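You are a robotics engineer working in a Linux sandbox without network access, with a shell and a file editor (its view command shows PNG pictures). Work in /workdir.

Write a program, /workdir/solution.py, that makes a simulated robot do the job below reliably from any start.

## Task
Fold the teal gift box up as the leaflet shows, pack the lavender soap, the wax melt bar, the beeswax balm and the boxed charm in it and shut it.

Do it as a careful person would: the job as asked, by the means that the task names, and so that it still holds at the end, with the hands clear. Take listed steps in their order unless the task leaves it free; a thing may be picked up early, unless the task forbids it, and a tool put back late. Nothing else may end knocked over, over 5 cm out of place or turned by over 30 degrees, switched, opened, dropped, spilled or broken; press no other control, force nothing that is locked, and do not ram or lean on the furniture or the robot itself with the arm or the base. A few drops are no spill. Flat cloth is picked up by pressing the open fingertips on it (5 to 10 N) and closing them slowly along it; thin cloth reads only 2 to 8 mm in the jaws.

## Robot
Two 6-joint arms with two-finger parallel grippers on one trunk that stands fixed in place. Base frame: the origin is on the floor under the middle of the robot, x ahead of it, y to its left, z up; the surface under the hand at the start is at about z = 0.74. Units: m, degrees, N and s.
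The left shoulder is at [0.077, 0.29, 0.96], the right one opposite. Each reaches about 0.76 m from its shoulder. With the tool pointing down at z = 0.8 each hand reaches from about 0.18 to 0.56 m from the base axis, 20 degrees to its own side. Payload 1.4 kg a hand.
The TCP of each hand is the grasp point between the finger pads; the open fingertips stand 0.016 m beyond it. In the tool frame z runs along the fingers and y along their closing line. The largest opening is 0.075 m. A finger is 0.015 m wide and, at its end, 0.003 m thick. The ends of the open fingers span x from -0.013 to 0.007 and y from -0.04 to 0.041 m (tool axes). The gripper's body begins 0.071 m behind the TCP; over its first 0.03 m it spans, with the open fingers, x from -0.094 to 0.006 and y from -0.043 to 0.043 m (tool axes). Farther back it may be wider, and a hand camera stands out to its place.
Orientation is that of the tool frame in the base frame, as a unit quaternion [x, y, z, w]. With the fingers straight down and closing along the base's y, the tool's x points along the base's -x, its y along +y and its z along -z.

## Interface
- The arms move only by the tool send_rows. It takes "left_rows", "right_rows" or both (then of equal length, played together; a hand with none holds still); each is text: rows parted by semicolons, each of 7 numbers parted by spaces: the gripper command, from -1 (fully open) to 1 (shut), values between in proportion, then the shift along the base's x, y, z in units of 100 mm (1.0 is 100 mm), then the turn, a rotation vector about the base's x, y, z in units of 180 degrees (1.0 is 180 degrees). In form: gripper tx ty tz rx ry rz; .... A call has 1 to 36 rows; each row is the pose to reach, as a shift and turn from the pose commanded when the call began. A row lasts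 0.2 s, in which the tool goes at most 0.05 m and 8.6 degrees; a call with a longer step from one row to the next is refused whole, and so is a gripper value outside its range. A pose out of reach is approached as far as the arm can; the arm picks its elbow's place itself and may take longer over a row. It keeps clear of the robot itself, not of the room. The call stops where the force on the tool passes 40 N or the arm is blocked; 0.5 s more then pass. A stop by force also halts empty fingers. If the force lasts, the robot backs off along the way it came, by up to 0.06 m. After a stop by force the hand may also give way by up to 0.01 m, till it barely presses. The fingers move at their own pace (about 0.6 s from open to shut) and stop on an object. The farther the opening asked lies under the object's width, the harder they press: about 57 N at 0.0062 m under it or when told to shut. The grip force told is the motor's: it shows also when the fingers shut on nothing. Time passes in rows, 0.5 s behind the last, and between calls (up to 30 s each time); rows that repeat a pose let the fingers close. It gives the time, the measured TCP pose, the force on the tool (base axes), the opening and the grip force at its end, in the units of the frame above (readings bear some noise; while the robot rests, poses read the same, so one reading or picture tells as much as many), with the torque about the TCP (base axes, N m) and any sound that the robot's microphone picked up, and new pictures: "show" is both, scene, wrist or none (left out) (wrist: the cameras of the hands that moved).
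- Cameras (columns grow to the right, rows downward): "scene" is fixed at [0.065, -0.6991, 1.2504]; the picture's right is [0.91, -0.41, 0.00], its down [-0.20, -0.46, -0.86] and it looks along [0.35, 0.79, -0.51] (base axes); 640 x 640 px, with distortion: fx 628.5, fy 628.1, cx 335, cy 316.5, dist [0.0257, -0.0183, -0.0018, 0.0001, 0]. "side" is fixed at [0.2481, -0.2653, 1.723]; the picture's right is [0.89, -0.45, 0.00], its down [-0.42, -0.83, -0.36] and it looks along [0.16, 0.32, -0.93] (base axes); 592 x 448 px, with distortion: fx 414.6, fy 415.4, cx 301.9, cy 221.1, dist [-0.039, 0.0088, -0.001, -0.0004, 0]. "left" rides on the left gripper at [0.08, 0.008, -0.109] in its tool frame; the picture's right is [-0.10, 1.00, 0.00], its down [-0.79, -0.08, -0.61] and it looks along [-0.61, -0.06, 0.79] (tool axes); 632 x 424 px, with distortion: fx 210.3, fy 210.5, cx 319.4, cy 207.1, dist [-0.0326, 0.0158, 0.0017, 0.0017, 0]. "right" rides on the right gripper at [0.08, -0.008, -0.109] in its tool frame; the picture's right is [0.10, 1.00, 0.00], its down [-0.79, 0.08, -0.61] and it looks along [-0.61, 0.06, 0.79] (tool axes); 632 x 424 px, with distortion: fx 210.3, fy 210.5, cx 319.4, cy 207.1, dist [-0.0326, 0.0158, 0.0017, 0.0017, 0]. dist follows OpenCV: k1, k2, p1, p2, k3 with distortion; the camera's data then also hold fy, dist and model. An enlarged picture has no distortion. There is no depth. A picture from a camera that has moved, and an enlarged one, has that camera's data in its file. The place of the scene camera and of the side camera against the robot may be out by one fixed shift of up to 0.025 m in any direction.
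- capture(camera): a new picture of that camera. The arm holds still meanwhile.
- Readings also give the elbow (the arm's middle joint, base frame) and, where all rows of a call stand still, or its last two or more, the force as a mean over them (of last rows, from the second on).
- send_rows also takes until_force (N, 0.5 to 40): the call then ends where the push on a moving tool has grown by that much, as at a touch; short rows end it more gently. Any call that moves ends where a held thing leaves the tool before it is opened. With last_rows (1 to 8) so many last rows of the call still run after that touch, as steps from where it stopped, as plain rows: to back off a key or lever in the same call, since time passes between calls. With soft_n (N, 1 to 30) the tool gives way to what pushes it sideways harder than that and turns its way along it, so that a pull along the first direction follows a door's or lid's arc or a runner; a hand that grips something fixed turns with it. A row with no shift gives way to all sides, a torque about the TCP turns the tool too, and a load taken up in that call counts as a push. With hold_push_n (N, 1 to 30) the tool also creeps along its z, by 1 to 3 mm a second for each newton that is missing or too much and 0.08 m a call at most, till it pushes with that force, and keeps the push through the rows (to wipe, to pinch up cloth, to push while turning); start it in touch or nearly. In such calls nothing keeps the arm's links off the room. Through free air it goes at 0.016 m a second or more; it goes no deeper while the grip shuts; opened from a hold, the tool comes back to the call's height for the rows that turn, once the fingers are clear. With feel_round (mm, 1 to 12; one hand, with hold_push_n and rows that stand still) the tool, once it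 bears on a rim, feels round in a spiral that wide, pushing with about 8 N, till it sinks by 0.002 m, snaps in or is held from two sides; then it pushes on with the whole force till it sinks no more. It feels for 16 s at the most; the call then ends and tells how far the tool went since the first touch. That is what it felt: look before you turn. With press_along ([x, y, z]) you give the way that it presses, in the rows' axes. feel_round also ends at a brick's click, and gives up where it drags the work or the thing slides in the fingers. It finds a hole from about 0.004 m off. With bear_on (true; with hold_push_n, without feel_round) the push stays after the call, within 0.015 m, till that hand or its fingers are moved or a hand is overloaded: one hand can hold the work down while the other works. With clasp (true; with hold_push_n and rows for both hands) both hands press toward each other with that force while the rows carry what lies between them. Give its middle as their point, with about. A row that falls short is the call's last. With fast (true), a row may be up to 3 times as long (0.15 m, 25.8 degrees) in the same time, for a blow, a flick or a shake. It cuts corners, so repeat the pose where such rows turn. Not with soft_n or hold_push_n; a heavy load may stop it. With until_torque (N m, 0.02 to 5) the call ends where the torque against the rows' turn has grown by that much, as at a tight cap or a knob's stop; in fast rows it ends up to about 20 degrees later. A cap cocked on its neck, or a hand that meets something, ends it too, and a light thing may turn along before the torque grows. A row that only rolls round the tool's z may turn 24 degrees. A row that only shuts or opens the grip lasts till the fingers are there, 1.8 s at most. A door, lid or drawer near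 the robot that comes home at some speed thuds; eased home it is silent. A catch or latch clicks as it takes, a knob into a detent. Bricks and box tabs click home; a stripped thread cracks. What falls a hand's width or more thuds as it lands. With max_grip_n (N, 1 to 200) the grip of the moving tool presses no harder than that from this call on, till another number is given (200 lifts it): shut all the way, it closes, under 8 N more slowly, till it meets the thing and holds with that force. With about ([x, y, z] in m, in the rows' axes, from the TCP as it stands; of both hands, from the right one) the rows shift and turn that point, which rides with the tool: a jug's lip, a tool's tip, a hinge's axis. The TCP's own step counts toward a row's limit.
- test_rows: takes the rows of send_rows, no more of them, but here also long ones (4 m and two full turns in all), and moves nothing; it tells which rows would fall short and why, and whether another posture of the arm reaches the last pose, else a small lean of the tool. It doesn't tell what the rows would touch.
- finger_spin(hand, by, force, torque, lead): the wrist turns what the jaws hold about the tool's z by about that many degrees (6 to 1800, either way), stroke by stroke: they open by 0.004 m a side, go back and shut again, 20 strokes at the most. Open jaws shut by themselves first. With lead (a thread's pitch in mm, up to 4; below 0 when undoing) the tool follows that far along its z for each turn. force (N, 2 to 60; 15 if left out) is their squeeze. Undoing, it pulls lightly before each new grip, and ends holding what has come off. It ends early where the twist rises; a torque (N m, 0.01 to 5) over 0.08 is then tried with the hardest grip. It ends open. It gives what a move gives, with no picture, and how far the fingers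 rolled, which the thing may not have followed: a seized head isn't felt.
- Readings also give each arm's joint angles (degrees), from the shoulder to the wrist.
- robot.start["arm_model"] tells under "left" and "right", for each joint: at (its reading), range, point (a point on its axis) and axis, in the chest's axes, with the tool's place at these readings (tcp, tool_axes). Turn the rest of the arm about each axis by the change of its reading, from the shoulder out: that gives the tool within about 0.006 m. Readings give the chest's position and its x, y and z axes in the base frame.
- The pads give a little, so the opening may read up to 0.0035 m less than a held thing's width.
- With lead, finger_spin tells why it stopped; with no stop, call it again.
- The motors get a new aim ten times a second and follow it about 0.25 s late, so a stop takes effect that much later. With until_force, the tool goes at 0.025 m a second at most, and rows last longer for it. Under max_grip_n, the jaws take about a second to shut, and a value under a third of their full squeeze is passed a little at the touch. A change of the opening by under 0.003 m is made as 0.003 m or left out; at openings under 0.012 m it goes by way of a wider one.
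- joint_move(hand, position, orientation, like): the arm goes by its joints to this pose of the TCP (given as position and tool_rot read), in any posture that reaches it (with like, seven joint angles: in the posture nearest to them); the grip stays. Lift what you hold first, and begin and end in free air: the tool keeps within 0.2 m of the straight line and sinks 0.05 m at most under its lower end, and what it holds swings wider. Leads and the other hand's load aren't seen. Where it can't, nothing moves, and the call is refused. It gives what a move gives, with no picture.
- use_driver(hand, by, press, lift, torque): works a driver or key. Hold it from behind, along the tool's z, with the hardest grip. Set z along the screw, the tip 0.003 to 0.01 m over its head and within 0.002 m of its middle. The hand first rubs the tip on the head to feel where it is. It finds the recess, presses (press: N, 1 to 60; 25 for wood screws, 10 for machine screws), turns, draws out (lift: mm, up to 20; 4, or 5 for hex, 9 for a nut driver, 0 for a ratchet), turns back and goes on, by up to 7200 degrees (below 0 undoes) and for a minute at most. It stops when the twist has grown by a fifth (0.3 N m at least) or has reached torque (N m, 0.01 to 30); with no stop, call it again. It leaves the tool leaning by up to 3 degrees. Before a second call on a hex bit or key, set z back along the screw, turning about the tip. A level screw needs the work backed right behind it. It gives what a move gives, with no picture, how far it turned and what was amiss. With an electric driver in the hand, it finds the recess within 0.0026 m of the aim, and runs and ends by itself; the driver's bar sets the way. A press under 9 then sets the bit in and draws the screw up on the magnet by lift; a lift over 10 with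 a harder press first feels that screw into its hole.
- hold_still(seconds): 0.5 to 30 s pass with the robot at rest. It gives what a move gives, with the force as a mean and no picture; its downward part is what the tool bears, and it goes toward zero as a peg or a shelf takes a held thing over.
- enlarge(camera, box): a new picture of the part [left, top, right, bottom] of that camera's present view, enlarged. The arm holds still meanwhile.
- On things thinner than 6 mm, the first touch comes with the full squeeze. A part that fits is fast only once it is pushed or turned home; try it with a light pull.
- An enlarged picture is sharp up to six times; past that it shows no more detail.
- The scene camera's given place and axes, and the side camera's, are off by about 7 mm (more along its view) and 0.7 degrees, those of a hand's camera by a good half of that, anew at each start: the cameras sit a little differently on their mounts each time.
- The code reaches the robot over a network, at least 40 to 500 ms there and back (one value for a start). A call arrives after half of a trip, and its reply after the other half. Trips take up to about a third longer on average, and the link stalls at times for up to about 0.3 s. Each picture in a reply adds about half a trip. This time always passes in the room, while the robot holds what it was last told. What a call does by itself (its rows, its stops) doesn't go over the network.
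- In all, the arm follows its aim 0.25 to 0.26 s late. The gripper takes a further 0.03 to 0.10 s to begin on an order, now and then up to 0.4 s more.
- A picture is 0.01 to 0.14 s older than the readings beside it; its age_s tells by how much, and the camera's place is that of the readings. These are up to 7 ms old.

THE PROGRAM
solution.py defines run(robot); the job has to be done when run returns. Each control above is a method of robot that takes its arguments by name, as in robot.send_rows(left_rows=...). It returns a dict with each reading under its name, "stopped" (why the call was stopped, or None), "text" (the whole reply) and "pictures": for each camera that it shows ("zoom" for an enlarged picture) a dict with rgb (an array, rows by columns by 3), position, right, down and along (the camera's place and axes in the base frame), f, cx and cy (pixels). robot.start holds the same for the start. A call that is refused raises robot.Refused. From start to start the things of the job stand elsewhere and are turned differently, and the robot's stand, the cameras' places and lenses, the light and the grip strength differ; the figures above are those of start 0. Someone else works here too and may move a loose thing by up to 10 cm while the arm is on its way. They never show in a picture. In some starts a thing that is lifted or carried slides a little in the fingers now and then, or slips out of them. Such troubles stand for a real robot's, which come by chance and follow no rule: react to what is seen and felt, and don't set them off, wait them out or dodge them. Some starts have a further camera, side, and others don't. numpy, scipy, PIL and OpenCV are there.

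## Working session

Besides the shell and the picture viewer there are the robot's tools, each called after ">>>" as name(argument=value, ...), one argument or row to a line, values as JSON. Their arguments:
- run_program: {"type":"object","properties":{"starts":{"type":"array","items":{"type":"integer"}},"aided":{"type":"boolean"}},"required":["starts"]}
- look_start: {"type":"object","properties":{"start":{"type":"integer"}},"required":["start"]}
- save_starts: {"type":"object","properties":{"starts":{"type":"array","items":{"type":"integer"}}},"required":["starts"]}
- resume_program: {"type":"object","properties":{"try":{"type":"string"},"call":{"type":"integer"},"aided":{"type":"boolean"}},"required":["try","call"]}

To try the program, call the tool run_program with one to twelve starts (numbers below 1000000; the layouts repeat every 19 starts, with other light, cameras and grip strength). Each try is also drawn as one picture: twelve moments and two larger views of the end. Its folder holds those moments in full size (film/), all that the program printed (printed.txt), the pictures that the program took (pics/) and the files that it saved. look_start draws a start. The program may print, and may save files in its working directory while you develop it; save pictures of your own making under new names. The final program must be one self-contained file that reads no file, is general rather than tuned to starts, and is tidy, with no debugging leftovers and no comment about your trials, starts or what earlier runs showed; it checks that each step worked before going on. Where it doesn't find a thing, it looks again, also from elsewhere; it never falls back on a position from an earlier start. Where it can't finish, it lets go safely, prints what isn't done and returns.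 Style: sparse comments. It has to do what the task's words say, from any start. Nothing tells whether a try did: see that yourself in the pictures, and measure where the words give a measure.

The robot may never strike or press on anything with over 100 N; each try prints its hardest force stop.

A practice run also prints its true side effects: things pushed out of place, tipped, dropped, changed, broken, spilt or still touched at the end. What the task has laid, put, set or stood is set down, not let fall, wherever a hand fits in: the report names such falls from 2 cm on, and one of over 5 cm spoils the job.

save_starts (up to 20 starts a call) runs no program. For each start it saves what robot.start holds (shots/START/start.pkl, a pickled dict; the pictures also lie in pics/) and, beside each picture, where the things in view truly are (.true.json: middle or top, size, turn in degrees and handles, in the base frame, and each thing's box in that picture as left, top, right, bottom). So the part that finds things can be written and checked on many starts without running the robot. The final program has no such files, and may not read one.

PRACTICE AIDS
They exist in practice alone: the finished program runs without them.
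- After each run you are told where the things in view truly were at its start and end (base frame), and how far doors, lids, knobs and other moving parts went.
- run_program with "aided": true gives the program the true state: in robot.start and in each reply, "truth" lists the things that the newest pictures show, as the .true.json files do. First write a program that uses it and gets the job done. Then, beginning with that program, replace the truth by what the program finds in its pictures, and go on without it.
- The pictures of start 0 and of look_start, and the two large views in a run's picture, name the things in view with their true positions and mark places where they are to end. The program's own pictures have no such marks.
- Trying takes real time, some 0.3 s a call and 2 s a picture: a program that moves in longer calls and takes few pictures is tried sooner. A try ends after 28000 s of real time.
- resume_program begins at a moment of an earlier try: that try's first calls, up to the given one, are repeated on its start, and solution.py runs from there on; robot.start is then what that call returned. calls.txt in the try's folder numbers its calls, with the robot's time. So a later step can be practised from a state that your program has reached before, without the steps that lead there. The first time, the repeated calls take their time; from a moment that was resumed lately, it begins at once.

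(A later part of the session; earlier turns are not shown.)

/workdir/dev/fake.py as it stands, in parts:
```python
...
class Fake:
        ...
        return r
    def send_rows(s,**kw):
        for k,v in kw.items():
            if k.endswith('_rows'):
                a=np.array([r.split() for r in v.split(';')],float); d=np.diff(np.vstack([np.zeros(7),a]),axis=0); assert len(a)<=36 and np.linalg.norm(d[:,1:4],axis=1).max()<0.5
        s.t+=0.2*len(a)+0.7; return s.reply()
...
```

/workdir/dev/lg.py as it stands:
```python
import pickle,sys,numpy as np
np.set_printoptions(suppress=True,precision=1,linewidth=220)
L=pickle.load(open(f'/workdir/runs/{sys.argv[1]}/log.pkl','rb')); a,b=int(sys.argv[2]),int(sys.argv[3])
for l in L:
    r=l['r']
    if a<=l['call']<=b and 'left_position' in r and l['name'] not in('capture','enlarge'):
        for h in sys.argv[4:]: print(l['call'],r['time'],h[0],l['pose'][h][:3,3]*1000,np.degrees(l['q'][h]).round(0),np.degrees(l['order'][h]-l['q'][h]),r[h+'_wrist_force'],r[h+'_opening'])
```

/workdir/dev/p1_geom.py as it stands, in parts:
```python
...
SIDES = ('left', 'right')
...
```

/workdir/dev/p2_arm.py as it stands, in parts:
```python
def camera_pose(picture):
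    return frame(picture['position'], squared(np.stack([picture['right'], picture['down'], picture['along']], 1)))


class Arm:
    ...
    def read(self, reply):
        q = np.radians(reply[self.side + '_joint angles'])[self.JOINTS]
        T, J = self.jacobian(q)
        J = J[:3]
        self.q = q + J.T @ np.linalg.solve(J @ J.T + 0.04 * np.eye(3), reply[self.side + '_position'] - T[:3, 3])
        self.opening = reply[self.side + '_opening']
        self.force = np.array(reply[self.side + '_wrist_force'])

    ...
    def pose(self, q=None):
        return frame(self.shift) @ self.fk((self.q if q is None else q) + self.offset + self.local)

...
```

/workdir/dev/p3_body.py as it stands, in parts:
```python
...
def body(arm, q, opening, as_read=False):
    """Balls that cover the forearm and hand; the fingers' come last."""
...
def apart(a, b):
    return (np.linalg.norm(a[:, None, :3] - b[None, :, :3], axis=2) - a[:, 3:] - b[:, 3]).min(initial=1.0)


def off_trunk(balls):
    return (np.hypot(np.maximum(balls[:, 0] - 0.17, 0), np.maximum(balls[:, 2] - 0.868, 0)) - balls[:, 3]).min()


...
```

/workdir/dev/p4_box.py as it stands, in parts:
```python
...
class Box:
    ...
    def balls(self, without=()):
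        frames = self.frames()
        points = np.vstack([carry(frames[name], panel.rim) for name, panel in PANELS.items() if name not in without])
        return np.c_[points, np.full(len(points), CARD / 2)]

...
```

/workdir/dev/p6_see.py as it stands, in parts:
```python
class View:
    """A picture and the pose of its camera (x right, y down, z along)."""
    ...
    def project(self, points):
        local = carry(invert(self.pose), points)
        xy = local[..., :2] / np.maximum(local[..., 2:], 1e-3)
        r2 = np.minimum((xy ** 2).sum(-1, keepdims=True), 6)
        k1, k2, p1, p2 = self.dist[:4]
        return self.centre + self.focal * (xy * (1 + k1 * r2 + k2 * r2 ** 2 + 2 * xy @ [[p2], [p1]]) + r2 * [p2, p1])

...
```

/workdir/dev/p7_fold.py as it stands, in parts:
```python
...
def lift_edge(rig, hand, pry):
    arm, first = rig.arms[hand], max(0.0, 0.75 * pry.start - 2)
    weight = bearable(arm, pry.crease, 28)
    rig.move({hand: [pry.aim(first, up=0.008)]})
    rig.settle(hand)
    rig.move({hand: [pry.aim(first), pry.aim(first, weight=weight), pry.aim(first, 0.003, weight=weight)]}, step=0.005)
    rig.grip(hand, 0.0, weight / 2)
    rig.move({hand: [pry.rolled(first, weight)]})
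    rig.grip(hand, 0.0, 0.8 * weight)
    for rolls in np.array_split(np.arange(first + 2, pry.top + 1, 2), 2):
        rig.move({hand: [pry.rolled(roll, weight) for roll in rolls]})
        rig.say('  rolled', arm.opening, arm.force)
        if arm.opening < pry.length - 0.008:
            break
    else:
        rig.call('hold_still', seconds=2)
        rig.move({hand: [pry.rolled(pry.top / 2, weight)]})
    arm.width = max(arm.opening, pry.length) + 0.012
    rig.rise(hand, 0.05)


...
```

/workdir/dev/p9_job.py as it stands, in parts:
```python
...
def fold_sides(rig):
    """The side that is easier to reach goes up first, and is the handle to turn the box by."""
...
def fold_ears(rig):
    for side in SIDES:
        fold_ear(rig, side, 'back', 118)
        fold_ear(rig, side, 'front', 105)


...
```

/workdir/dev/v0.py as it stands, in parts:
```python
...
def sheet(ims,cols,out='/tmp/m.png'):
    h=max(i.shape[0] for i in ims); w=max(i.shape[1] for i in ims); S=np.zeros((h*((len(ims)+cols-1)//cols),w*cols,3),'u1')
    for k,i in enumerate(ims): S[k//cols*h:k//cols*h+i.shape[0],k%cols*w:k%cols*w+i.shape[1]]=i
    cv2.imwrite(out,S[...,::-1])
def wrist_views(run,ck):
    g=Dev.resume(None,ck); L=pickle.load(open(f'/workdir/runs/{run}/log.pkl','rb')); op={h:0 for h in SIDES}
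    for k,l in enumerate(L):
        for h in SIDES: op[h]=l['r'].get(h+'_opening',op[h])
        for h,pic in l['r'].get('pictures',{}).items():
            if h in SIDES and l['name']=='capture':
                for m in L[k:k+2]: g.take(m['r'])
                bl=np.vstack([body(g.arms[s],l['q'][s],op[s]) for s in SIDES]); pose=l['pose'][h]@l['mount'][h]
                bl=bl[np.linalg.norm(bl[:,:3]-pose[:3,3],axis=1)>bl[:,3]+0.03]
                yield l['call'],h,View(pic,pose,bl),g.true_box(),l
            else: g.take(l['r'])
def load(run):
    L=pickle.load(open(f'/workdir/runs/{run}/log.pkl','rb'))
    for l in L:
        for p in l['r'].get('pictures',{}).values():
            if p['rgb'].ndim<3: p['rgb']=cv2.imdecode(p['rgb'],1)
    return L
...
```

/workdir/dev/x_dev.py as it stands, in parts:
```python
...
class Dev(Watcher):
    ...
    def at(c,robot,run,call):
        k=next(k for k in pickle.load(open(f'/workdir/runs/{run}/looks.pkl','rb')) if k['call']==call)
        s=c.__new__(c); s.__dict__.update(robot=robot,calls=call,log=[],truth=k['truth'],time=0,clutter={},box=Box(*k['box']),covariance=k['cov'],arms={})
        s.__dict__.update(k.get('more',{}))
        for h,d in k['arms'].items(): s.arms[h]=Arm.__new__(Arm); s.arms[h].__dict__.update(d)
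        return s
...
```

View /tmp/m.png

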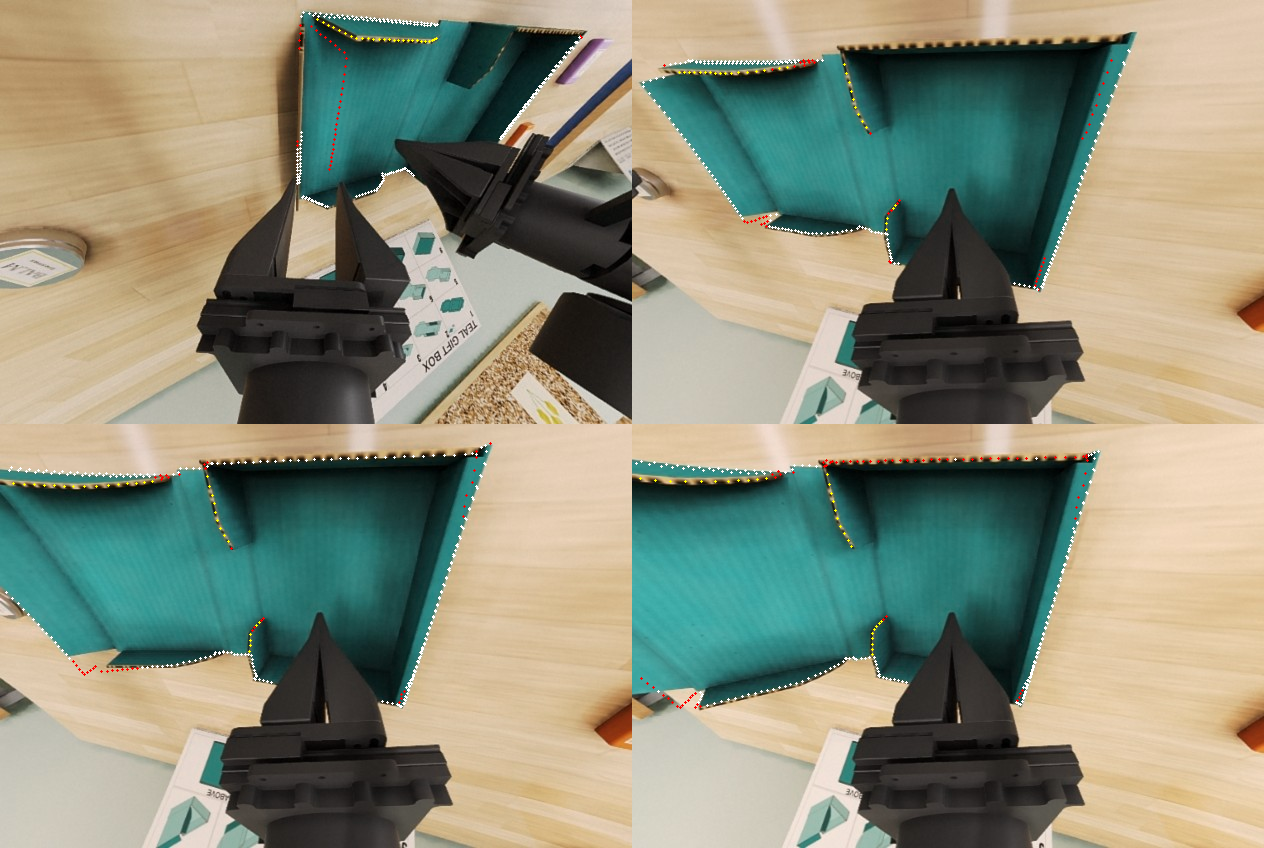

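```bash
cd /workdir/runs; for s in 3 18; do echo == $s; grep -E -B3 -A1 "^Mishap" 066_start$s/out.txt | grep -v "^--" | cut -c1-150 | head -60; done
```

```text
== 3
Mishap: a hand cannot reach there
1 mishap [0.512, 0.178, 0.741] 81.0 0 
336   rolled 0.0461 [-4.4  7.7 21.8]
337   rolled 0.0263 [-5.4  6.4 20.4]
339  look l 123/127 [-2  4  0] llwg=5/6~2
Mishap: the left lid wing has not stayed folded
340 mishap [0.375, 0.004, 0.742] -89.0 0 lfer=78 lber=87 llwg=5 rse=90 rfer=80
405   rolled 0.0457 [-2.3 -7.8 19.6]
406   rolled 0.0153 [-2.  -3.9 17.5]
408  look r 109/117 [-3  5  0] rlwg=1/0~2
Mishap: the right lid wing has not stayed folded
409 mishap [0.375, 0.003, 0.742] -90.0 0 lse=89 llwg=100 rber=93
439   rolled 0.0479 [-3.5 -8.  19.5]
440   rolled 0.0182 [ 0.  -3.7 16.4]
442  look r 110/119 [-3  5 -1] rlwg=4/3~2
Mishap: the right lid wing has not stayed folded
443 mishap [0.375, 0.001, 0.742] -90.0 0 rlwg=3
right lid wing right 0.98 (0, -1, 15) pin 0.66 17 [195.   5.] [ 0.34 -0.33 -0.88]
478  look l 102/105 [-4  3 -1] 
! 480 stopped in row 6 (left hand): the arm was blocked (hand on something outside); the command 
Mishap: stopped in row 6 (left hand): the arm was blocked (hand on something outside); the commanded pose is now the measured one
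481 mishap [0.376, 0.001, 0.742] -89.0 0 rlwg=5
! 577  ['heard: click, click']
577   leaned 0.0104 [array([-8. , 10.1, 14.6]), array([-1.6, -5.4, 20.4])]
581  look l 192/242 [-1  3  0] fwl=81/89~7
Mishap: the front wall has not stayed folded
582 mishap [0.379, 0.017, 0.742] 179.0 0 fwl=89 wtp=80 iwl=98 lfer=89 rfer=89
checkpoint fold_flap call 635 t 1234.0
back right 1.0 (0, -1, 8) pin 0.91 14 [0. 0.] [-0.07 -0.23 -0.97]
637  look l 238/306 [0 4 0] lfp=111/59~3
Mishap: the box is not seen where it should be
642 mishap [0.378, 0.026, 0.741] 179.0 0 
662 studied {'bwl': (0, 0.0), 'ld': (0, -0.0)}
back right 1.0 (0, -1, 8) pin 0.93 14 [0. 0.] [ 0.03 -0.2  -0.98]
664  look l 274/301 [0 6 0] lfer=79/90~1 rfer=80/90~2
Mishap: the box is not seen where it should be
669 mishap [0.378, 0.026, 0.741] 179.0 0 
== 18
90   rolled 0.0456 [ 1.3  6.8 18.4]
! 91 stopped (left hand): the force on the tool passed its limit at 40 N (the readings are from 
94  look l 152/155 [-1 -2  0] lse=2/11~8
Mishap: the left side has not stayed folded
95 mishap [0.371, -0.019, 0.742] -100.0 0 lse=11
left side left 1.0 (0, 1, 8) pin 0.93 22 [  0. -25.] [ 0.09  0.15 -0.98]
128  look r 205/215 [-2 -3  0] 
132  look l 152/156 [ 0 -5  0] 
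Mishap: the finger has slipped off the card
136 mishap [0.37, -0.019, 0.741] -100.0 0 
158  look l 191/199 [ 0 -4  0] 
166   rolled 0.0 [-3.   2.7  1.5]
168  look l 146/149 [-1 -1  0] lse=5/11~7
Mishap: the left side has not stayed folded
169 mishap [0.37, -0.019, 0.742] -100.0 0 
189  look l 188/196 [ 0 -5  0] 
197   rolled 0.0 [-3.1  2.4  1.3]
199  look l 148/151 [-1  0  0] lse=5/11~7
Mishap: the left side has not stayed folded
200 mishap [0.37, -0.019, 0.742] -100.0 0 
220  look l 192/200 [ 0 -4  0] 
228   rolled 0.0 [-3.   3.5  0.4]
230  look l 150/153 [-1 -1  0] lse=0/11~8
Mishap: the left side has not stayed folded
231 mishap [0.37, -0.019, 0.742] -100.0 0 
right front ear right 0.76 (-120, array([-0., -0.,  0.])) pin 0.98 14 [25. 35.] [-0.06 -0.16 -0.98]
387  look l 214/217 [-1 -3  1] rber=87/100~4
391  look r 123/126 [ 0 -3  0] rber=89/100~3
Mishap: the finger has slipped off the card
396 mishap [0.379, 0.009, 0.741] -87.0 0 lse=88 lfer=79 lber=87 rse=92 rfer=64 rber=99
right front ear right 0.76 (-120, array([-0., -0.,  0.])) pin 0.98 14 [25. 35.] [-0.07 -0.16 -0.98]
418  look l 282/290 [-2 -3  0] 
422  look r 224/234 [ 1 -3  0] 
Mishap: the finger has slipped off the card
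427 mishap [0.386, 0.006, 0.741] -83.0 0 
right front ear right 0.76 (-120, array([-0., -0.,  0.])) pin 0.98 14 [25. 35.] [-0.08 -0.15 -0.98]
458  look l 171/174 [-2 -4  0] 
462  look r 224/233 [ 0 -3  0] 
Mishap: the finger has slipped off the card
468 mishap [0.39, -0.001, 0.741] -84.0 0 rfer=99
checkpoint fold_flap call 655 t 1324.5
back right 1.0 (0, -1, 8) pin 0.91 14 [-0.  0.] [-0.07 -0.23 -0.97]
657  look l 196/260 [-1 -2  0] lfp=116/61~4
Mishap: the box is not seen where it should be
662 mishap [0.388, 0.034, 0.741] 180.0 0 fwl=89 wtp=80 iwl=98 lse=90 lfer=89 llwg=101 rse=90 rfer=89
680  look l 253/279 [-1 -3  0] lfer=79/90~1 rfer=81/90~1
684  look r 42/58 [ -3 -18   2] lfer=79/90~4 llwg=110/101~4 rfer=81/90~4
686   grip 0.0026
Mishap: the box is not seen where it should be
692 mishap [0.389, 0.034, 0.741] -179.0 0 bwl=10
844  look l 202/241 [-1 -4  0] wtp=76/81~4 bwl=37~2 ld=10/8~3 lfp=86/-7~2 lfer=82/90~1 rfer=84/90~4
847  look r 106/106 [-1 -4  0] wtp=76/81~4 bwl=40/39~2 ld=7/8~3 lfp=87/-7~4 lfer=82/90~4 rfer=84/90~4
848 studied {'bwl': (39, 39.2), 'ld': (9, 8.2)}
Mishap: the lid has sprung open
849 mishap [0.384, 0.026, 0.741] 178.0 0 bwl=39 ld=8 lfp=-6
903  look r 83/94 [ 1 -4  0] wtp=75/84~4 iwl=99/95~4 bwl=94/50~6 ld=99/50~8 lfp=87/-8~4 lfer=85/90~4 rfer=84/90~4
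907  look r 123/143 [ 1 -4  0] wtp=75/84~4 bwl=57/57~3 ld=55/55~3 lfp=87/-8~4 lber=83/88~4
908 studied {'bwl': (57, 57.1), 'ld': (54, 55.0)}
Mishap: the lid has sprung open
909 mishap [0.385, 0.024, 0.741] 179.0 0 bwl=52 ld=51 lfp=-7
```

```bash
cd /workdir/dev; sed -n '/checkpoint clear_table/,/^95 /p' ../runs/066_start18/out.txt | cut -c1-150; python3 lg.py 066_start18 83 93 left; python3 lg.py 066_start18 159 167 left; grep -E "^1(2[0-9]|3[0-9]|5[0-9]) " ../runs/066_start18/out.txt | cut -c1-160
```

```text
checkpoint clear_table call 70 t 119.6
70 slide right 1.0 [0.06 0.   0.  ] [0.02 0.12 0.   0.   0.   0.  ]
72  look r 185/201 [-1 -4  0] 
78  look r 191/209 [ 0 -4  1] 
78   missed by [ 4.35 25.65  0.    0.    0.   -1.6 ]
78 pry left side left 1.0 (0, 1, 8)
81  look l 193/199 [-1 -4  1] 
89   rolled 0.0564 [ 1.2  9.7 24. ]
90   rolled 0.0456 [ 1.3  6.8 18.4]
! 91 stopped (left hand): the force on the tool passed its limit at 40 N (the readings are from 
94  look l 152/155 [-1 -2  0] lse=2/11~8
Mishap: the left side has not stayed folded
95 mishap [0.371, -0.019, 0.742] -100.0 0 lse=11
83 144.3 l [389.7  87.5 764.4] [ 31.  39. 102.  26.  89.  22.] [-0.2  1.1  0.5 -0.9  0.3 -0.5] [-1.0, -0.1, 1.1] 0.0689
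84 145.6 l [389.9  87.4 764.6] [ 31.  39. 102.  26.  89.  22.] [-0.2  1.1 -0.8  0.6  0.3 -0.4] [-2.6, 0.4, 1.6] 0.0689
85 148.9 l [386.1  85.5 753.9] [ 32.  42. 101.  27.  90.  22.] [0.2 7.  3.5 0.6 2.9 0.3] [-0.3, 0.8, 25.7] 0.0624
86 154.6 l [385.3  85.2 753.3] [ 31.  42. 101.  27.  89.  22.] [0.2 6.8 3.6 0.4 3.2 0.1] [0.4, 0.6, 24.5] 0.0571
87 155.5 l [385.7  81.9 754.2] [ 32.  42. 101.  27.  89.  23.] [ 1.8  6.7  3.1 -2.1 -1.1  1.7] [1.4, 7.5, 22.8] 0.0571
88 156.4 l [385.6  81.5 754.3] [ 32.  42. 101.  27.  89.  23.] [ 1.8  6.5  3.3 -2.3 -1.   1.7] [0.4, 7.0, 23.8] 0.0571
89 158.6 l [385.3  75.9 760.7] [ 37.  46.  92.  38. 100.  27.] [ 2.8  7.   2.1 -6.1 -4.1  3.7] [1.2, 9.7, 24.0] 0.0564
90 161.2 l [385.   72.4 765.6] [ 42.  54.  79.  52. 113.  33.] [  2.4   6.9   1.4 -11.8  -9.8   4.9] [1.3, 6.8, 18.4] 0.0456
91 161.8 l [387.4  78.5 770.6] [ 42.  53.  79.  53. 115.  33.] [  2.7   7.2   1.6 -12.9 -11.2   5.2] [0.8, -0.3, 4.2] 0.0473
92 164.1 l [376.7 104.9 776.4] [ 37.  44.  93.  43. 105.  24.] [  2.2   6.8   2.3 -12.5 -10.8   5.5] [3.1, -3.3, -1.2] 0.0
93 167.2 l [398.9 148.8 892.4] [ 34.  34.  84.  63. 115.  18.] [  2.2   3.2   5.2 -10.5  -9.8   5.2] [-1.0, -0.1, -2.1] 0.0576
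159 298.7 l [414.4 130.2 838.7] [ 30.  34.  93.  43. 103.  17.] [  3.    8.    5.  -13.7  -8.7   6.6] [0.1, 0.0, 0.8] 0.0689
160 300.0 l [403.7 136.9 826.1] [ 30.  34.  96.  42. 104.  17.] [  3.    8.6   4.2 -12.9 -11.    6.7] [-0.5, -0.2, 0.2] 0.0689
161 301.2 l [403.5 136.9 826. ] [ 30.  34.  96.  42. 104.  17.] [  3.    8.6   4.2 -12.9 -10.9   6.7] [0.0, 0.3, 2.0] 0.0689
162 304.6 l [365.5 159.8 775.9] [ 30.  40. 102.  41. 104.  17.] [  3.1   9.8   0.4 -10.9  -9.9   6.5] [-2.5, 2.4, 0.2] 0.0619
163 309.3 l [365.5 159.7 775.8] [ 31.  40. 101.  41. 105.  17.] [  3.    9.7   0.5 -11.  -10.1   6.5] [-2.7, 2.7, 0.9] 0.0
164 310.3 l [367.6 133.6 777. ] [ 32.  40. 100.  40. 101.  19.] [  3.    9.7   1.1 -12.9 -11.6   7. ] [-1.2, 1.6, 1.1] 0.0
165 311.2 l [368.2 131.5 776.5] [ 32.  40. 100.  40. 101.  19.] [  3.    9.7   1.  -12.5 -11.2   6.9] [-0.5, 1.0, 1.2] 0.0
166 313.1 l [378.3 100.4 777.6] [ 37.  45.  91.  44. 106.  25.] [  3.    9.3   0.5 -11.4  -9.1   6.5] [-3.0, 2.7, 1.5] 0.0
167 316.2 l [401.6 143.6 892.7] [ 35.  36.  81.  64. 117.  19.] [  2.2   2.6   5.8 -10.9  -9.7   5.2] [-1.5, 0.1, -1.4] 0.0578
123   rolled 0.0 [-3.4  2.3  0.5]
125  look l 146/148 [-2 -1  0] lse=6/11~6
128  look r 205/215 [-2 -3  0] 
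132  look l 152/156 [ 0 -5  0] 
136 mishap [0.37, -0.019, 0.741] -100.0 0 
151  look r 116/119 [ 1 -5  0] lse=8/11~2 lfer=0/0~8 lber=0~8 rse=-2/0~2 rfer=0/0~2 rber=2/0~4
153  look r 212/215 [ 1 -4  0] lse=11/11~2 lfer=-0~3 lber=-0~3 rse=-1/0~2 rfer=1/0~2 rber=-0/0~3
155  look r 184/186 [ 1 -4  0] lse=13/11~2 lfer=-1~3 lber=-1/0~2 rse=-0/0~3 rfer=0/0~8 rber=-0/0~2
156 studied {'lse': (6, 11.4), 'rse': (0, 0.0), 'lfer': (0, 0.0), 'rfer': (0, 0.1), 'lber': (0, 0.0), 'rber': (0, 0.0)}
156 pry left side left 1.0 (0, 1, 8)
158  look l 191/199 [ 0 -4  0] 
```

```bash
cd /workdir/dev; sed -n '/^231 /,/^396 /p' ../runs/066_start18/out.txt | grep -v " look " | cut -c1-150; python3 lg.py 066_start18 388 395 right left | cut -c1-170
```

```text
231 mishap [0.37, -0.019, 0.742] -100.0 0 
! 240  ['left hand out of reach, approached as far as the arm can: row 9 (row 9: joint 4 at its end (1 is at the shoulder); short by 0.003 m and 1.0 d
249 studied {'lse': (12, 11.4), 'rse': (3, 0.0), 'lfer': (0, 0.0), 'rfer': (0, 0.1), 'lber': (0, 0.0), 'rber': (0, 0.0)}
249 pry left side left 1.0 (0, 1, 8)
259   rolled 0.0509 [ 1.9  7.9 25. ]
260   rolled 0.0415 [ 1.1  9.2 25.3]
left side left 1.0 (0, 1, 8) pin 0.93 22 [  0. -25.] [ 0.09  0.15 -0.98]
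288 haul left left side 1.0
293   grip 0.0024
297 pry right side right 1.0 (0, -1, 8)
308   rolled 0.0554 [ -1.6 -10.2  29.6]
309   rolled 0.0408 [-0.1 -7.6 29.4]
right side right 1.0 (0, -1, 8) pin 0.93 22 [-0. 25.] [ 0.05 -0.17 -0.98]
checkpoint fold_sides call 335 t 647.9
left back ear left 0.87 (-75, array([-10.63,   5.58,   0.  ])) pin 0.81 14 [150. -40.] [ 0.1   0.42 -0.9 ]
left front ear left 0.76 (-120, array([-0.,  0.,  0.])) pin 0.98 14 [ 25. -35.] [-0.05  0.17 -0.98]
right back ear right 0.87 (-75, array([-10.48,  -5.85,   0.  ])) pin 0.81 14 [150.  40.] [ 0.08 -0.41 -0.91]
right front ear right 0.76 (-120, array([-0., -0.,  0.])) pin 0.98 14 [25. 35.] [-0.06 -0.16 -0.98]
Mishap: the finger has slipped off the card
396 mishap [0.379, 0.009, 0.741] -87.0 0 lse=88 lfer=79 lber=87 rse=92 rfer=64 rber=99
388 756.4 r [ 334.9 -299.5  927.6] [  1.  10. 105.  63.  90.   0.] [-0.6 -2.4  1.6  0.8  0.1 -1.1] [2.4, 0.4, 0.1] 0.0749
388 756.4 l [392.7  44.7 764. ] [34. 52. 80. 44. 79. -2.] [-0.7  0.4  1.2 -1.9 -0.3 -0.6] [-0.4, -1.2, 0.7] 0.0
389 758.1 r [ 334.8 -299.6  927.6] [  1.  10. 106.  63.  90.   0.] [-0.6 -2.4  1.6  0.8  0.1 -1.1] [2.5, 0.2, 0.5] 0.0749
389 758.1 l [396.6  42.5 756.6] [34. 52. 81. 41. 79. -3.] [-0.6  4.9  2.8 -2.1  2.1 -1.1] [3.2, -2.7, 18.3] 0.0
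390 761.6 r [ 284.9 -131.6  816.7] [ 20.   9. 143.  16.  73.  80.] [ 0.9 -2.5  1.8 -1.  -0.6  1.1] [2.5, 0.0, -0.8] 0.0113
390 761.6 l [396.5  42.6 756.5] [34. 52. 81. 41. 79. -3.] [-0.6  5.   2.6 -1.9  2.2 -1.1] [2.9, -2.0, 17.8] 0.0
392 763.6 r [ 280.  -131.8  763. ] [ 20.  21. 145.   3.  73.  81.] [ 1.  -0.8  2.1 -2.4 -0.3  1. ] [1.5, 0.1, 1.5] 0.0
392 763.6 l [396.5  42.7 756.5] [34. 52. 81. 41. 79. -3.] [-0.6  5.   2.6 -1.9  2.2 -1.1] [2.8, -2.3, 17.8] 0.0
393 767.7 r [279.9 -57.  773.8] [ 44.  22. 130.  19.  95. 102.] [ 0.4 -0.8 -1.5 -3.4  4.6  1.7] [-6.0, -3.9, 0.3] 0.0
393 767.7 l [396.7  42.6 756.4] [34. 52. 81. 41. 79. -3.] [-0.5  5.   2.6 -1.8  2.3 -1.1] [2.5, -2.0, 18.7] 0.0
394 769.0 r [282.5 -61.5 772.5] [ 46.  25. 125.  27. 100. 103.] [-0.6 -0.7 -1.1 -4.8  5.6  0.4] [-7.9, -2.7, 0.8] 0.0
394 769.0 l [397.3  42.6 756.4] [34. 52. 81. 41. 79. -3.] [-0.5  5.   2.6 -1.7  2.3 -1.1] [3.4, -1.7, 18.5] 0.0
395 770.3 r [293.1 -67.9 773.2] [ 45.  25. 125.  27. 103. 103.] [-0.6 -1.  -1.  -6.9  4.9  1.1] [-8.1, -2.5, 0.6] 0.0
395 770.3 l [400.2  41.4 756.4] [34. 52. 81. 40. 79. -3.] [-0.4  5.1  2.5 -1.   2.2 -1.1] [2.7, -1.6, 18.2] 0.0
```

```bash
cd /workdir/dev; sed -n '/^478 /,/^481 /p' ../runs/066_start3/out.txt | cut -c1-150;  python3 lg.py 066_start3 475 480 left | cut -c1-170; sed -n '/checkpoint survey/,$p' ../runs/066_start5/out.txt | cut -c1-150 | head -40
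```

```text
478  look l 102/105 [-4  3 -1] 
! 480 stopped in row 6 (left hand): the arm was blocked (hand on something outside); the command 
Mishap: stopped in row 6 (left hand): the arm was blocked (hand on something outside); the commanded pose is now the measured one
481 mishap [0.376, 0.001, 0.742] -89.0 0 rlwg=5
476 933.0 l [327.6 303.7 928.4] [  2.  12. 103.  68.  92.   3.] [-0.1 -0.6 -0.3  0.  -0.2 -0.5] [0.9, 0.1, 0.1] 0.0745
477 936.8 l [558.4  10.6 815.8] [24. 59. 61. 37. 82. 87.] [ 0.   0.8 -0.3 -1.  -0.6  0.3] [-3.7, 2.4, 1.3] 0.025
479 938.0 l [555.6  11.5 761.4] [24. 65. 62. 32. 82. 87.] [-0.   0.2  2.4 -3.2 -0.7  0.3] [0.7, -1.3, 0.6] 0.0
480 940.4 l [558.4  10.5 757.4] [24. 65. 62. 29. 81. 87.] [ 0.   7.7  5.6  6.9  5.6 -1.3] [0.7, 0.4, 3.6] 0.0
checkpoint survey call 46 t 57.7
48   sight wax melt bar 0.78 [-1. 10. -1.]
48   sight lavender soap 0.93 [-4.  8.  0.]
48   sight boxed charm 0.8 [-5.  3.  0.]
48   sight beeswax balm 0.5 [397. 544.  55.]
50   sight beeswax balm 0.79 [-2.  4. 55.]
50 shift lavender soap right Carry 0.49 [ 0.48 -0.43  0.74]
53   sight lavender soap 0.85 [-3. 12.  0.]
53 shift lavender soap left Draw 0.89 [0.25 0.15 0.74]
! 54  ['right hand out of reach, approached as far as the arm can: row 1 (row 1: the arm would meet the other arm; short by 0.024 m and 4.0 degrees)']
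Mishap: a hand fell short
55 mishap [0.455, 0.135, 0.741] 160.0 0 
62  look l 198/200 [1 5 0] 
64  look l 240/241 [2 5 0] 
Traceback (most recent call last):
  File "solution.py", line 2130, in run_steps
    if not persist(g,step,folds): print('GAVE UP',step.__name__); break
           ~~~~~~~^^^^^^^^^^^^^^
  File "solution.py", line 2054, in persist
    study(rig, folds)
    ~~~~~^^^^^^^^^^^^
  File "solution.py", line 2016, in study
    if rig.room(hand, rig.joints(hand, [aim])[0], OPEN, rig.obstacles()) > 0.03:
                      ~~~~~~~~~~~~~~~~~~~~~~~^^^
TypeError: 'NoneType' object is not subscriptable
Traceback (most recent call last):
  File "solution.py", line 2137, in run
    def run(robot): run_steps(Dev(robot))
                    ~~~~~~~~~^^^^^^^^^^^^
  File "solution.py", line 2130, in run_steps
    if not persist(g,step,folds): print('GAVE UP',step.__name__); break
           ~~~~~~~^^^^^^^^^^^^^^
  File "solution.py", line 2054, in persist
    study(rig, folds)
    ~~~~~^^^^^^^^^^^^
  File "solution.py", line 2016, in study
```

```bash
cd /workdir/dev; cat > q.py <<'E'
exec(open('/workdir/dev/v0.py').read())
import sys
ims=[]
for a in sys.argv[1:]:
    run,c=a.split(':')
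    l=next(l for l in load(run) if l['call']==int(c))
    if not l['r'].get('pictures'): print(l['r']['text'][:900])
    for k,p in l['r'].get('pictures',{}).items(): ims.append(p['rgb'])
if ims: sheet(ims,2)
E
python3 q.py 066_start3:480 066_start18:396 066_start18:427 066_start18:391 066_start18:468; grep -h -c "arm was blocked" ../runs/0[4-6]*/printed.txt | sort | uniq -c
```

```text
time: 940.4
left_position: [0.5616, 0.005, 0.7531]
left_tool_rot: [-0.501, 0.84, -0.203, 0.052]
left_wrist_force: [0.7, 0.4, 3.6]
left_moment: [0.06, -0.05, 0.01]
left_opening: 0.0
left_grasp_force: 31.9
left_joint angles: [23.7, 65.3, 0.0, 62.5, 29.5, 81.5, 87.1]
left_elbow: [0.2981, 0.195, 1.0699]
right_position: [0.3317, -0.3004, 0.9287]
right_tool_rot: [0.018, 1.0, 0.002, 0.004]
right_wrist_force: [0.0, 0.4, 0.2]
right_moment: [-0.01, -0.01, -0.03]
right_opening: 0.0749
right_grasp_force: 0.1
right_joint angles: [-0.5, 10.3, 0.0, 105.1, 64.2, 89.7, 1.6]
right_elbow: [0.127, -0.301, 1.2199]
left joints allow a turn about the tool's z of: [210.0, -30.0]
chest position: [-0.0001, 0.0001, 0.9601]
chest axes: [[1.0, 0.0, 0.0001], [0.0, 1.0, 0.0], [-0.0001, 0.0, 1.0]]
stops so far: 1
stopped in row 6 (left hand): the arm was blocked (hand on something outside); the commanded pose is now th
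     40 0
      1 2
```

View /tmp/m.png

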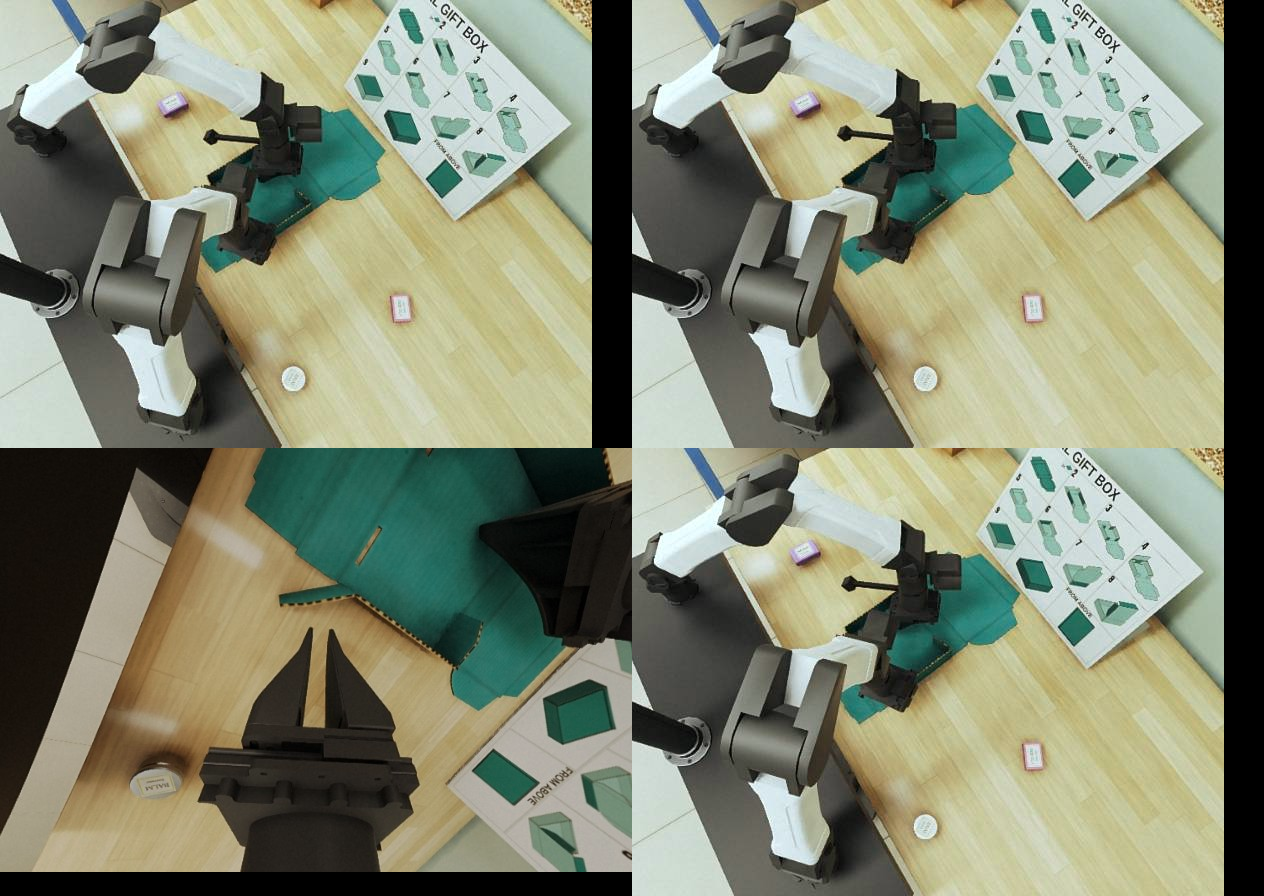

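```bash
cd /workdir/dev; cat > q2.py <<'E'
exec(open('/workdir/dev/v0.py').read())
import sys
run='066_start18'
L={l['call']:l for l in load(run)}
g=Dev.at(None,run,391)
for c in (392,393,394,395):
    l=L[c]; a,b=(body(g.arms[h],l['q'][h],0) for h in SIDES)
    D=np.linalg.norm(a[:,None,:3]-b[None,:,:3],axis=2)-a[:,3:]-b[:,3]; i,j=np.unravel_index(D.argmin(),D.shape)
    print(c,D.min(),i,j,a[i],b[j], 'box',apart(b[:-12],g.box.balls()), 'fing',apart(b[-12:][[2,3,4,5]],g.box.balls(without=['right front ear'])), 'trunk',off_trunk(b))
print({h:np.degrees(a.offset) for h,a in g.arms.items()},{h:a.shift*1000 for h,a in g.arms.items()},{h:(a.mount[:3,3]*1000) for h,a in g.arms.items()})
l=L[396]; p=l['r']['pictures']['side']; v=View(p,camera_pose(p)); z=3
im=cv2.resize(p['rgb'],None,fx=z,fy=z,interpolation=cv2.INTER_CUBIC)
raw=im.copy()
for h,col in zip(SIDES,((255,0,0),(0,255,0))):
    for B in body(g.arms[h],L[395]['q'][h],0):
        px=v.project(B[:3])*z; cv2.circle(im,tuple(int(x) for x in px),int(B[3]*415/np.linalg.norm(B[:3]-v.pose[:3,3])*z),col,1)
sheet([raw[250:900,400:1050],im[250:900,400:1050]],2)
E
python3 q2.py
```

```text
392 0.16296629319596564 10 7 [ 0.44 -0.    0.85  0.02] [ 0.31 -0.17  0.85  0.02] box 0.06290351346428531 fing 0.0425915189342027 trunk 0.041806333250234036
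393 0.07751610745735354 4 5 [0.44 0.04 1.   0.04] [ 0.32 -0.05  0.95  0.04] box 0.056107751677553754 fing 0.01796623504573274 trunk 0.025225468950761186
394 0.06782867088088998 4 5 [0.44 0.04 1.   0.04] [ 0.32 -0.04  0.95  0.04] box 0.05880228949450821 fing 0.016316972321575994 trunk 0.02515642311298681
395 0.06533200711398718 4 5 [0.44 0.05 1.   0.04] [ 0.33 -0.04  0.95  0.04] box 0.055714505477988514 fing 0.011786315719753809 trunk 0.032414701564790455
{'left': array([ 0.15,  0.63, -0.95,  3.73,  1.13, -0.27]), 'right': array([ 0.02,  1.09, -0.72,  0.52,  0.74,  1.2 ])} {'left': array([ 8.25, -1.05,  0.36]), 'right': array([ 0.39, -5.51,  3.7 ])} {'left': array([  83.44,    9.06, -116.14]), 'right': array([  80.92,   -8.53, -113.73])}
```

View /tmp/m.png

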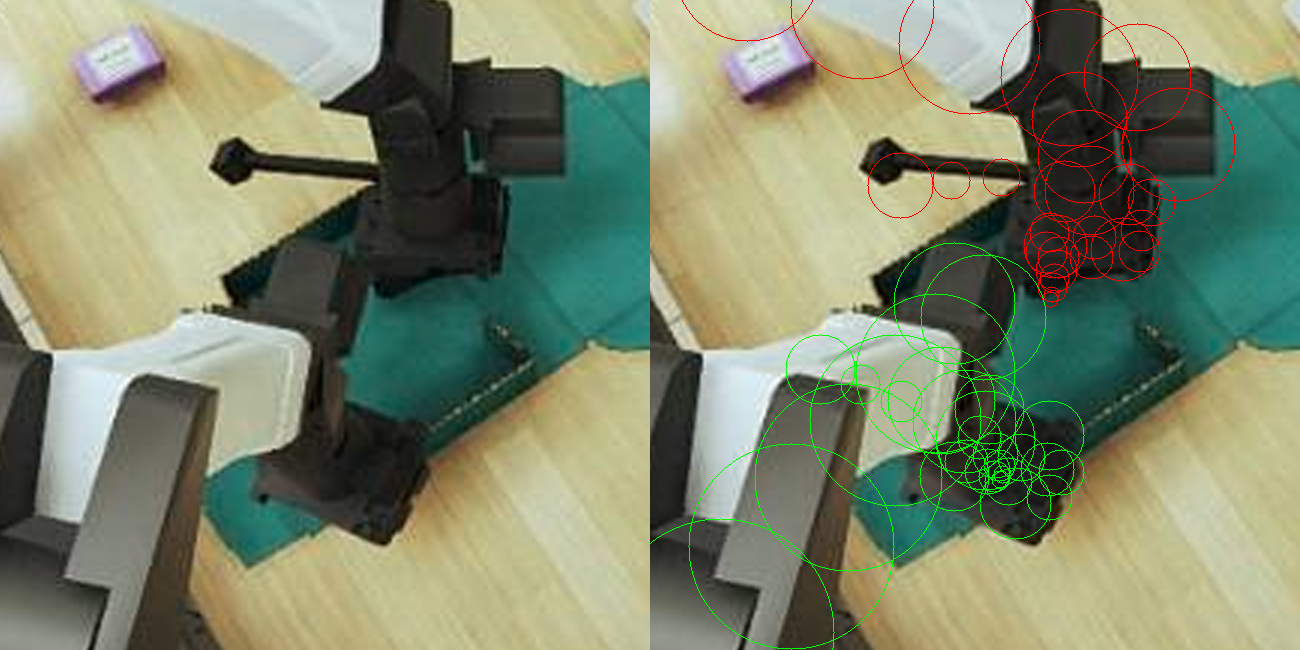

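```bash
cd /workdir/dev; cat > q3.py <<'E'
exec(open('/workdir/dev/v0.py').read())
import sys,os
for run in sorted(glob.glob('/workdir/runs/06[4-6]_*')):
    if not os.path.exists(run+'/fold_ears.pkl'): continue
    a=pickle.load(open(run+'/fold_sides.pkl','rb')) if os.path.exists(run+'/fold_sides.pkl') else None; b=pickle.load(open(run+'/fold_ears.pkl','rb'))
    if a is None: continue
    N=[f'{s} {k}' for s in SIDES for k in('side','front ear','back ear')]
    print(run[-12:],[round(a['truth'][k]['now']) for k in N],[round(b['truth'][k]['now']) for k in N])
    if not os.path.exists(run+'/log.pkl'): continue
    L=pickle.load(open(run+'/log.pkl','rb')); out=[]
    for p,l in zip(L,L[1:]):
        if a['calls']<l['call']<b['calls'] and l['name']=='hold_still': 
            k=L.index(l); h='left' if len(out)<2 else 'right'
            out.append([round(float(np.linalg.norm(m['r'][h+'_wrist_force'][:2]))) for m in L[k-6:k] if m['name']=='send_rows'])
    print('    ',out)
E
python3 q3.py
```

```text
/065_start18 [86, -41, -41, 86, -42, -42] [90, 83, 93, 89, 81, 92]
s/065_start6 [95, -43, -43, 84, -43, -43] [91, 82, 89, 89, 78, 86]
s/066_start0 [87, -43, -43, 93, -43, -43] [89, 80, 94, 89, 80, 92]
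     [[1, 1, 3, 6, 6, 4], [3, 1, 4, 4, 2], [5, 1, 6, 7, 7], [3, 1, 3, 4, 2]]
/066_start18 [86, -41, -41, 85, -42, -42] [88, 79, 87, 87, 60, 99]
     [[1, 2, 2, 6, 6], [3, 1, 4, 4, 3], [3, 7, 7, 5, 7, 4]]
s/066_start2 [95, -43, -43, 91, -43, -43] [91, 81, 90, 90, 79, 91]
     [[4, 1, 6, 6, 6], [3, 2, 3, 4, 4], [4, 1, 6, 6, 6], [3, 1, 3, 4, 2]]
s/066_start3 [88, -40, -41, 87, -41, -41] [90, 78, 87, 91, 81, 94]
     [[3, 1, 2, 2, 6], [3, 1, 4, 2, 4], [1, 2, 2, 6, 6], [4, 0, 3, 3, 4]]
s/066_start6 [85, -42, -43, 84, -43, -43] [88, 82, 84, 90, 78, 86]
     [[4, 2, 2, 3, 5], [1, 0, 3, 4, 4], [2, 1, 3, 1, 6], [3, 1, 3, 4, 2]]
s/066_start7 [93, -41, -41, 88, -42, -42] [89, 79, 91, 88, 80, 82]
     [[1, 1, 2, 6, 6, 5], [2, 0, 2, 3, 4], [5, 1, 6, 6, 6], [2, 1, 3, 4, 2]]
```

```bash
cd /workdir/dev; sed -n '/checkpoint raise_back/,$p' ../runs/066_start7/out.txt | cut -c1-150 | head -24; grep -E "soap" ../runs/066_start7/out.txt | head -3
```

```text
checkpoint raise_back call 457 t 870.7
457 shift lavender soap left Draw 0.76 [0.57 0.3  0.74]
460   sight lavender soap 0.92 [ 0. -5. -0.]
466   sight lavender soap 0.51 [ 24. -13.   1.]
472   sight lavender soap 0.53 [ 6.  1. 16.]
476   sight lavender soap 0.68 [19.  2.  2.]
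476 shift lavender soap left Draw 0.83 [0.53 0.31 0.74]
484   sight lavender soap 0.54 [ 6.  1. 16.]
488   sight lavender soap 0.68 [19.  2.  4.]
488 shift lavender soap left Draw 0.83 [0.53 0.31 0.74]
496   sight lavender soap 0.53 [ 6.  1. 16.]
500   sight lavender soap 0.68 [18.  2.  4.]
500 shift lavender soap left Draw 0.83 [0.53 0.31 0.74]
508   sight lavender soap 0.53 [ 6.  1. 11.]
512   sight lavender soap 0.68 [20.  2.  4.]
512 shift lavender soap left Draw 0.83 [0.53 0.31 0.74]
520   sight lavender soap 0.53 [ 6.  1. 15.]
524   sight lavender soap 0.68 [18.  2.  4.]
524 shift wax melt bar left Carry 0.9 [0.41 0.05 0.74]
526   sight wax melt bar 0.89 [-0.  3. -1.]
531   gripped 0.0357
534  look l 149/159 [-1 -4 -1] lfp=72/60~4 lfer=81/90~1 rfer=81/90~1
534   held 0.74 [ 4.5  -0.01 -0.02 -0.01  0.01 -1.24]
541   sight wax melt bar 0.9 [ 2. -4. -1.]
38   sight lavender soap 0.88 [ 4. -0. -0.]
457 shift lavender soap left Draw 0.76 [0.57 0.3  0.74]
460   sight lavender soap 0.92 [ 0. -5. -0.]
```

```bash
cd /workdir/dev; python3 lg.py 066_start7 459 466 left | cut -c1-170; python3 q.py 066_start7:460 066_start7:466; python3 - <<'E'
exec(open('/workdir/dev/v0.py').read())
for l in load('066_start7'):
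    if l['call'] in (460,466): print([t for t in l['r']['truth'] if 'soap' in t['name'] or 'leaf' in t['name']])
E
```

```text
459 889.2 l [696.6 300.1 815.6] [  4.  53.  81.  -3.  93. -86.] [ 0.1  1.1 -1.2 -0.7  0.7 -0.6] [-5.1, 0.3, 1.6] 0.0
461 890.6 l [689.7 296.2 773.1] [  5.  58.  83.  -9.  93. -85.] [ 0.3  1.2  0.  -1.4  0.9  0.5] [1.1, 0.4, 0.7] 0.0
462 891.8 l [694.  296.9 778.1] [  5.  58.  83. -10.  94. -85.] [ 0.2  1.3 -1.4 -0.3  0.8  0.5] [-2.6, 0.9, 1.4] 0.0
463 893.0 l [697.7 295.8 781.7] [  5.  58.  82. -11.  93. -85.] [ 0.2  1.4 -1.5  1.4 -0.3  0.3] [-4.5, 0.1, 0.7] 0.0
464 897.0 l [548.3 302.3 757.6] [  6.  40. 126. -34.  94. -84.] [ 0.2 -1.7 -0.3 -1.2  0.8  0.3] [2.2, 1.0, -3.4] 0.0
465 898.5 l [561.5 300.8 820.9] [  6.  30. 125. -26.  94. -84.] [ 0.2 -1.2 -0.8  1.6  0.8  0.3] [0.6, -0.7, -1.5] 0.0
[{'name': 'lavender soap', 'centre': [0.707, 0.303, 0.749], 'size': [0.064, 0.044, 0.018], 'yaw': 79.0, 'tilt': 0, 'foot_top_z': [0.74, 0.758]}, {'name': 'leaflet', 'centre': [0.911, 0.037, 0.873], 'size': [0.42, 0.193, 0.265], 'yaw': -92.0, 'tilt': 0, 'foot_top_z': [0.74, 1.005]}]
[{'name': 'lavender soap', 'centre': [0.653, 0.31, 0.762], 'size': [0.064, 0.044, 0.018], 'yaw': 80.0, 'tilt': 90, 'foot_top_z': [0.74, 0.784]}]
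```

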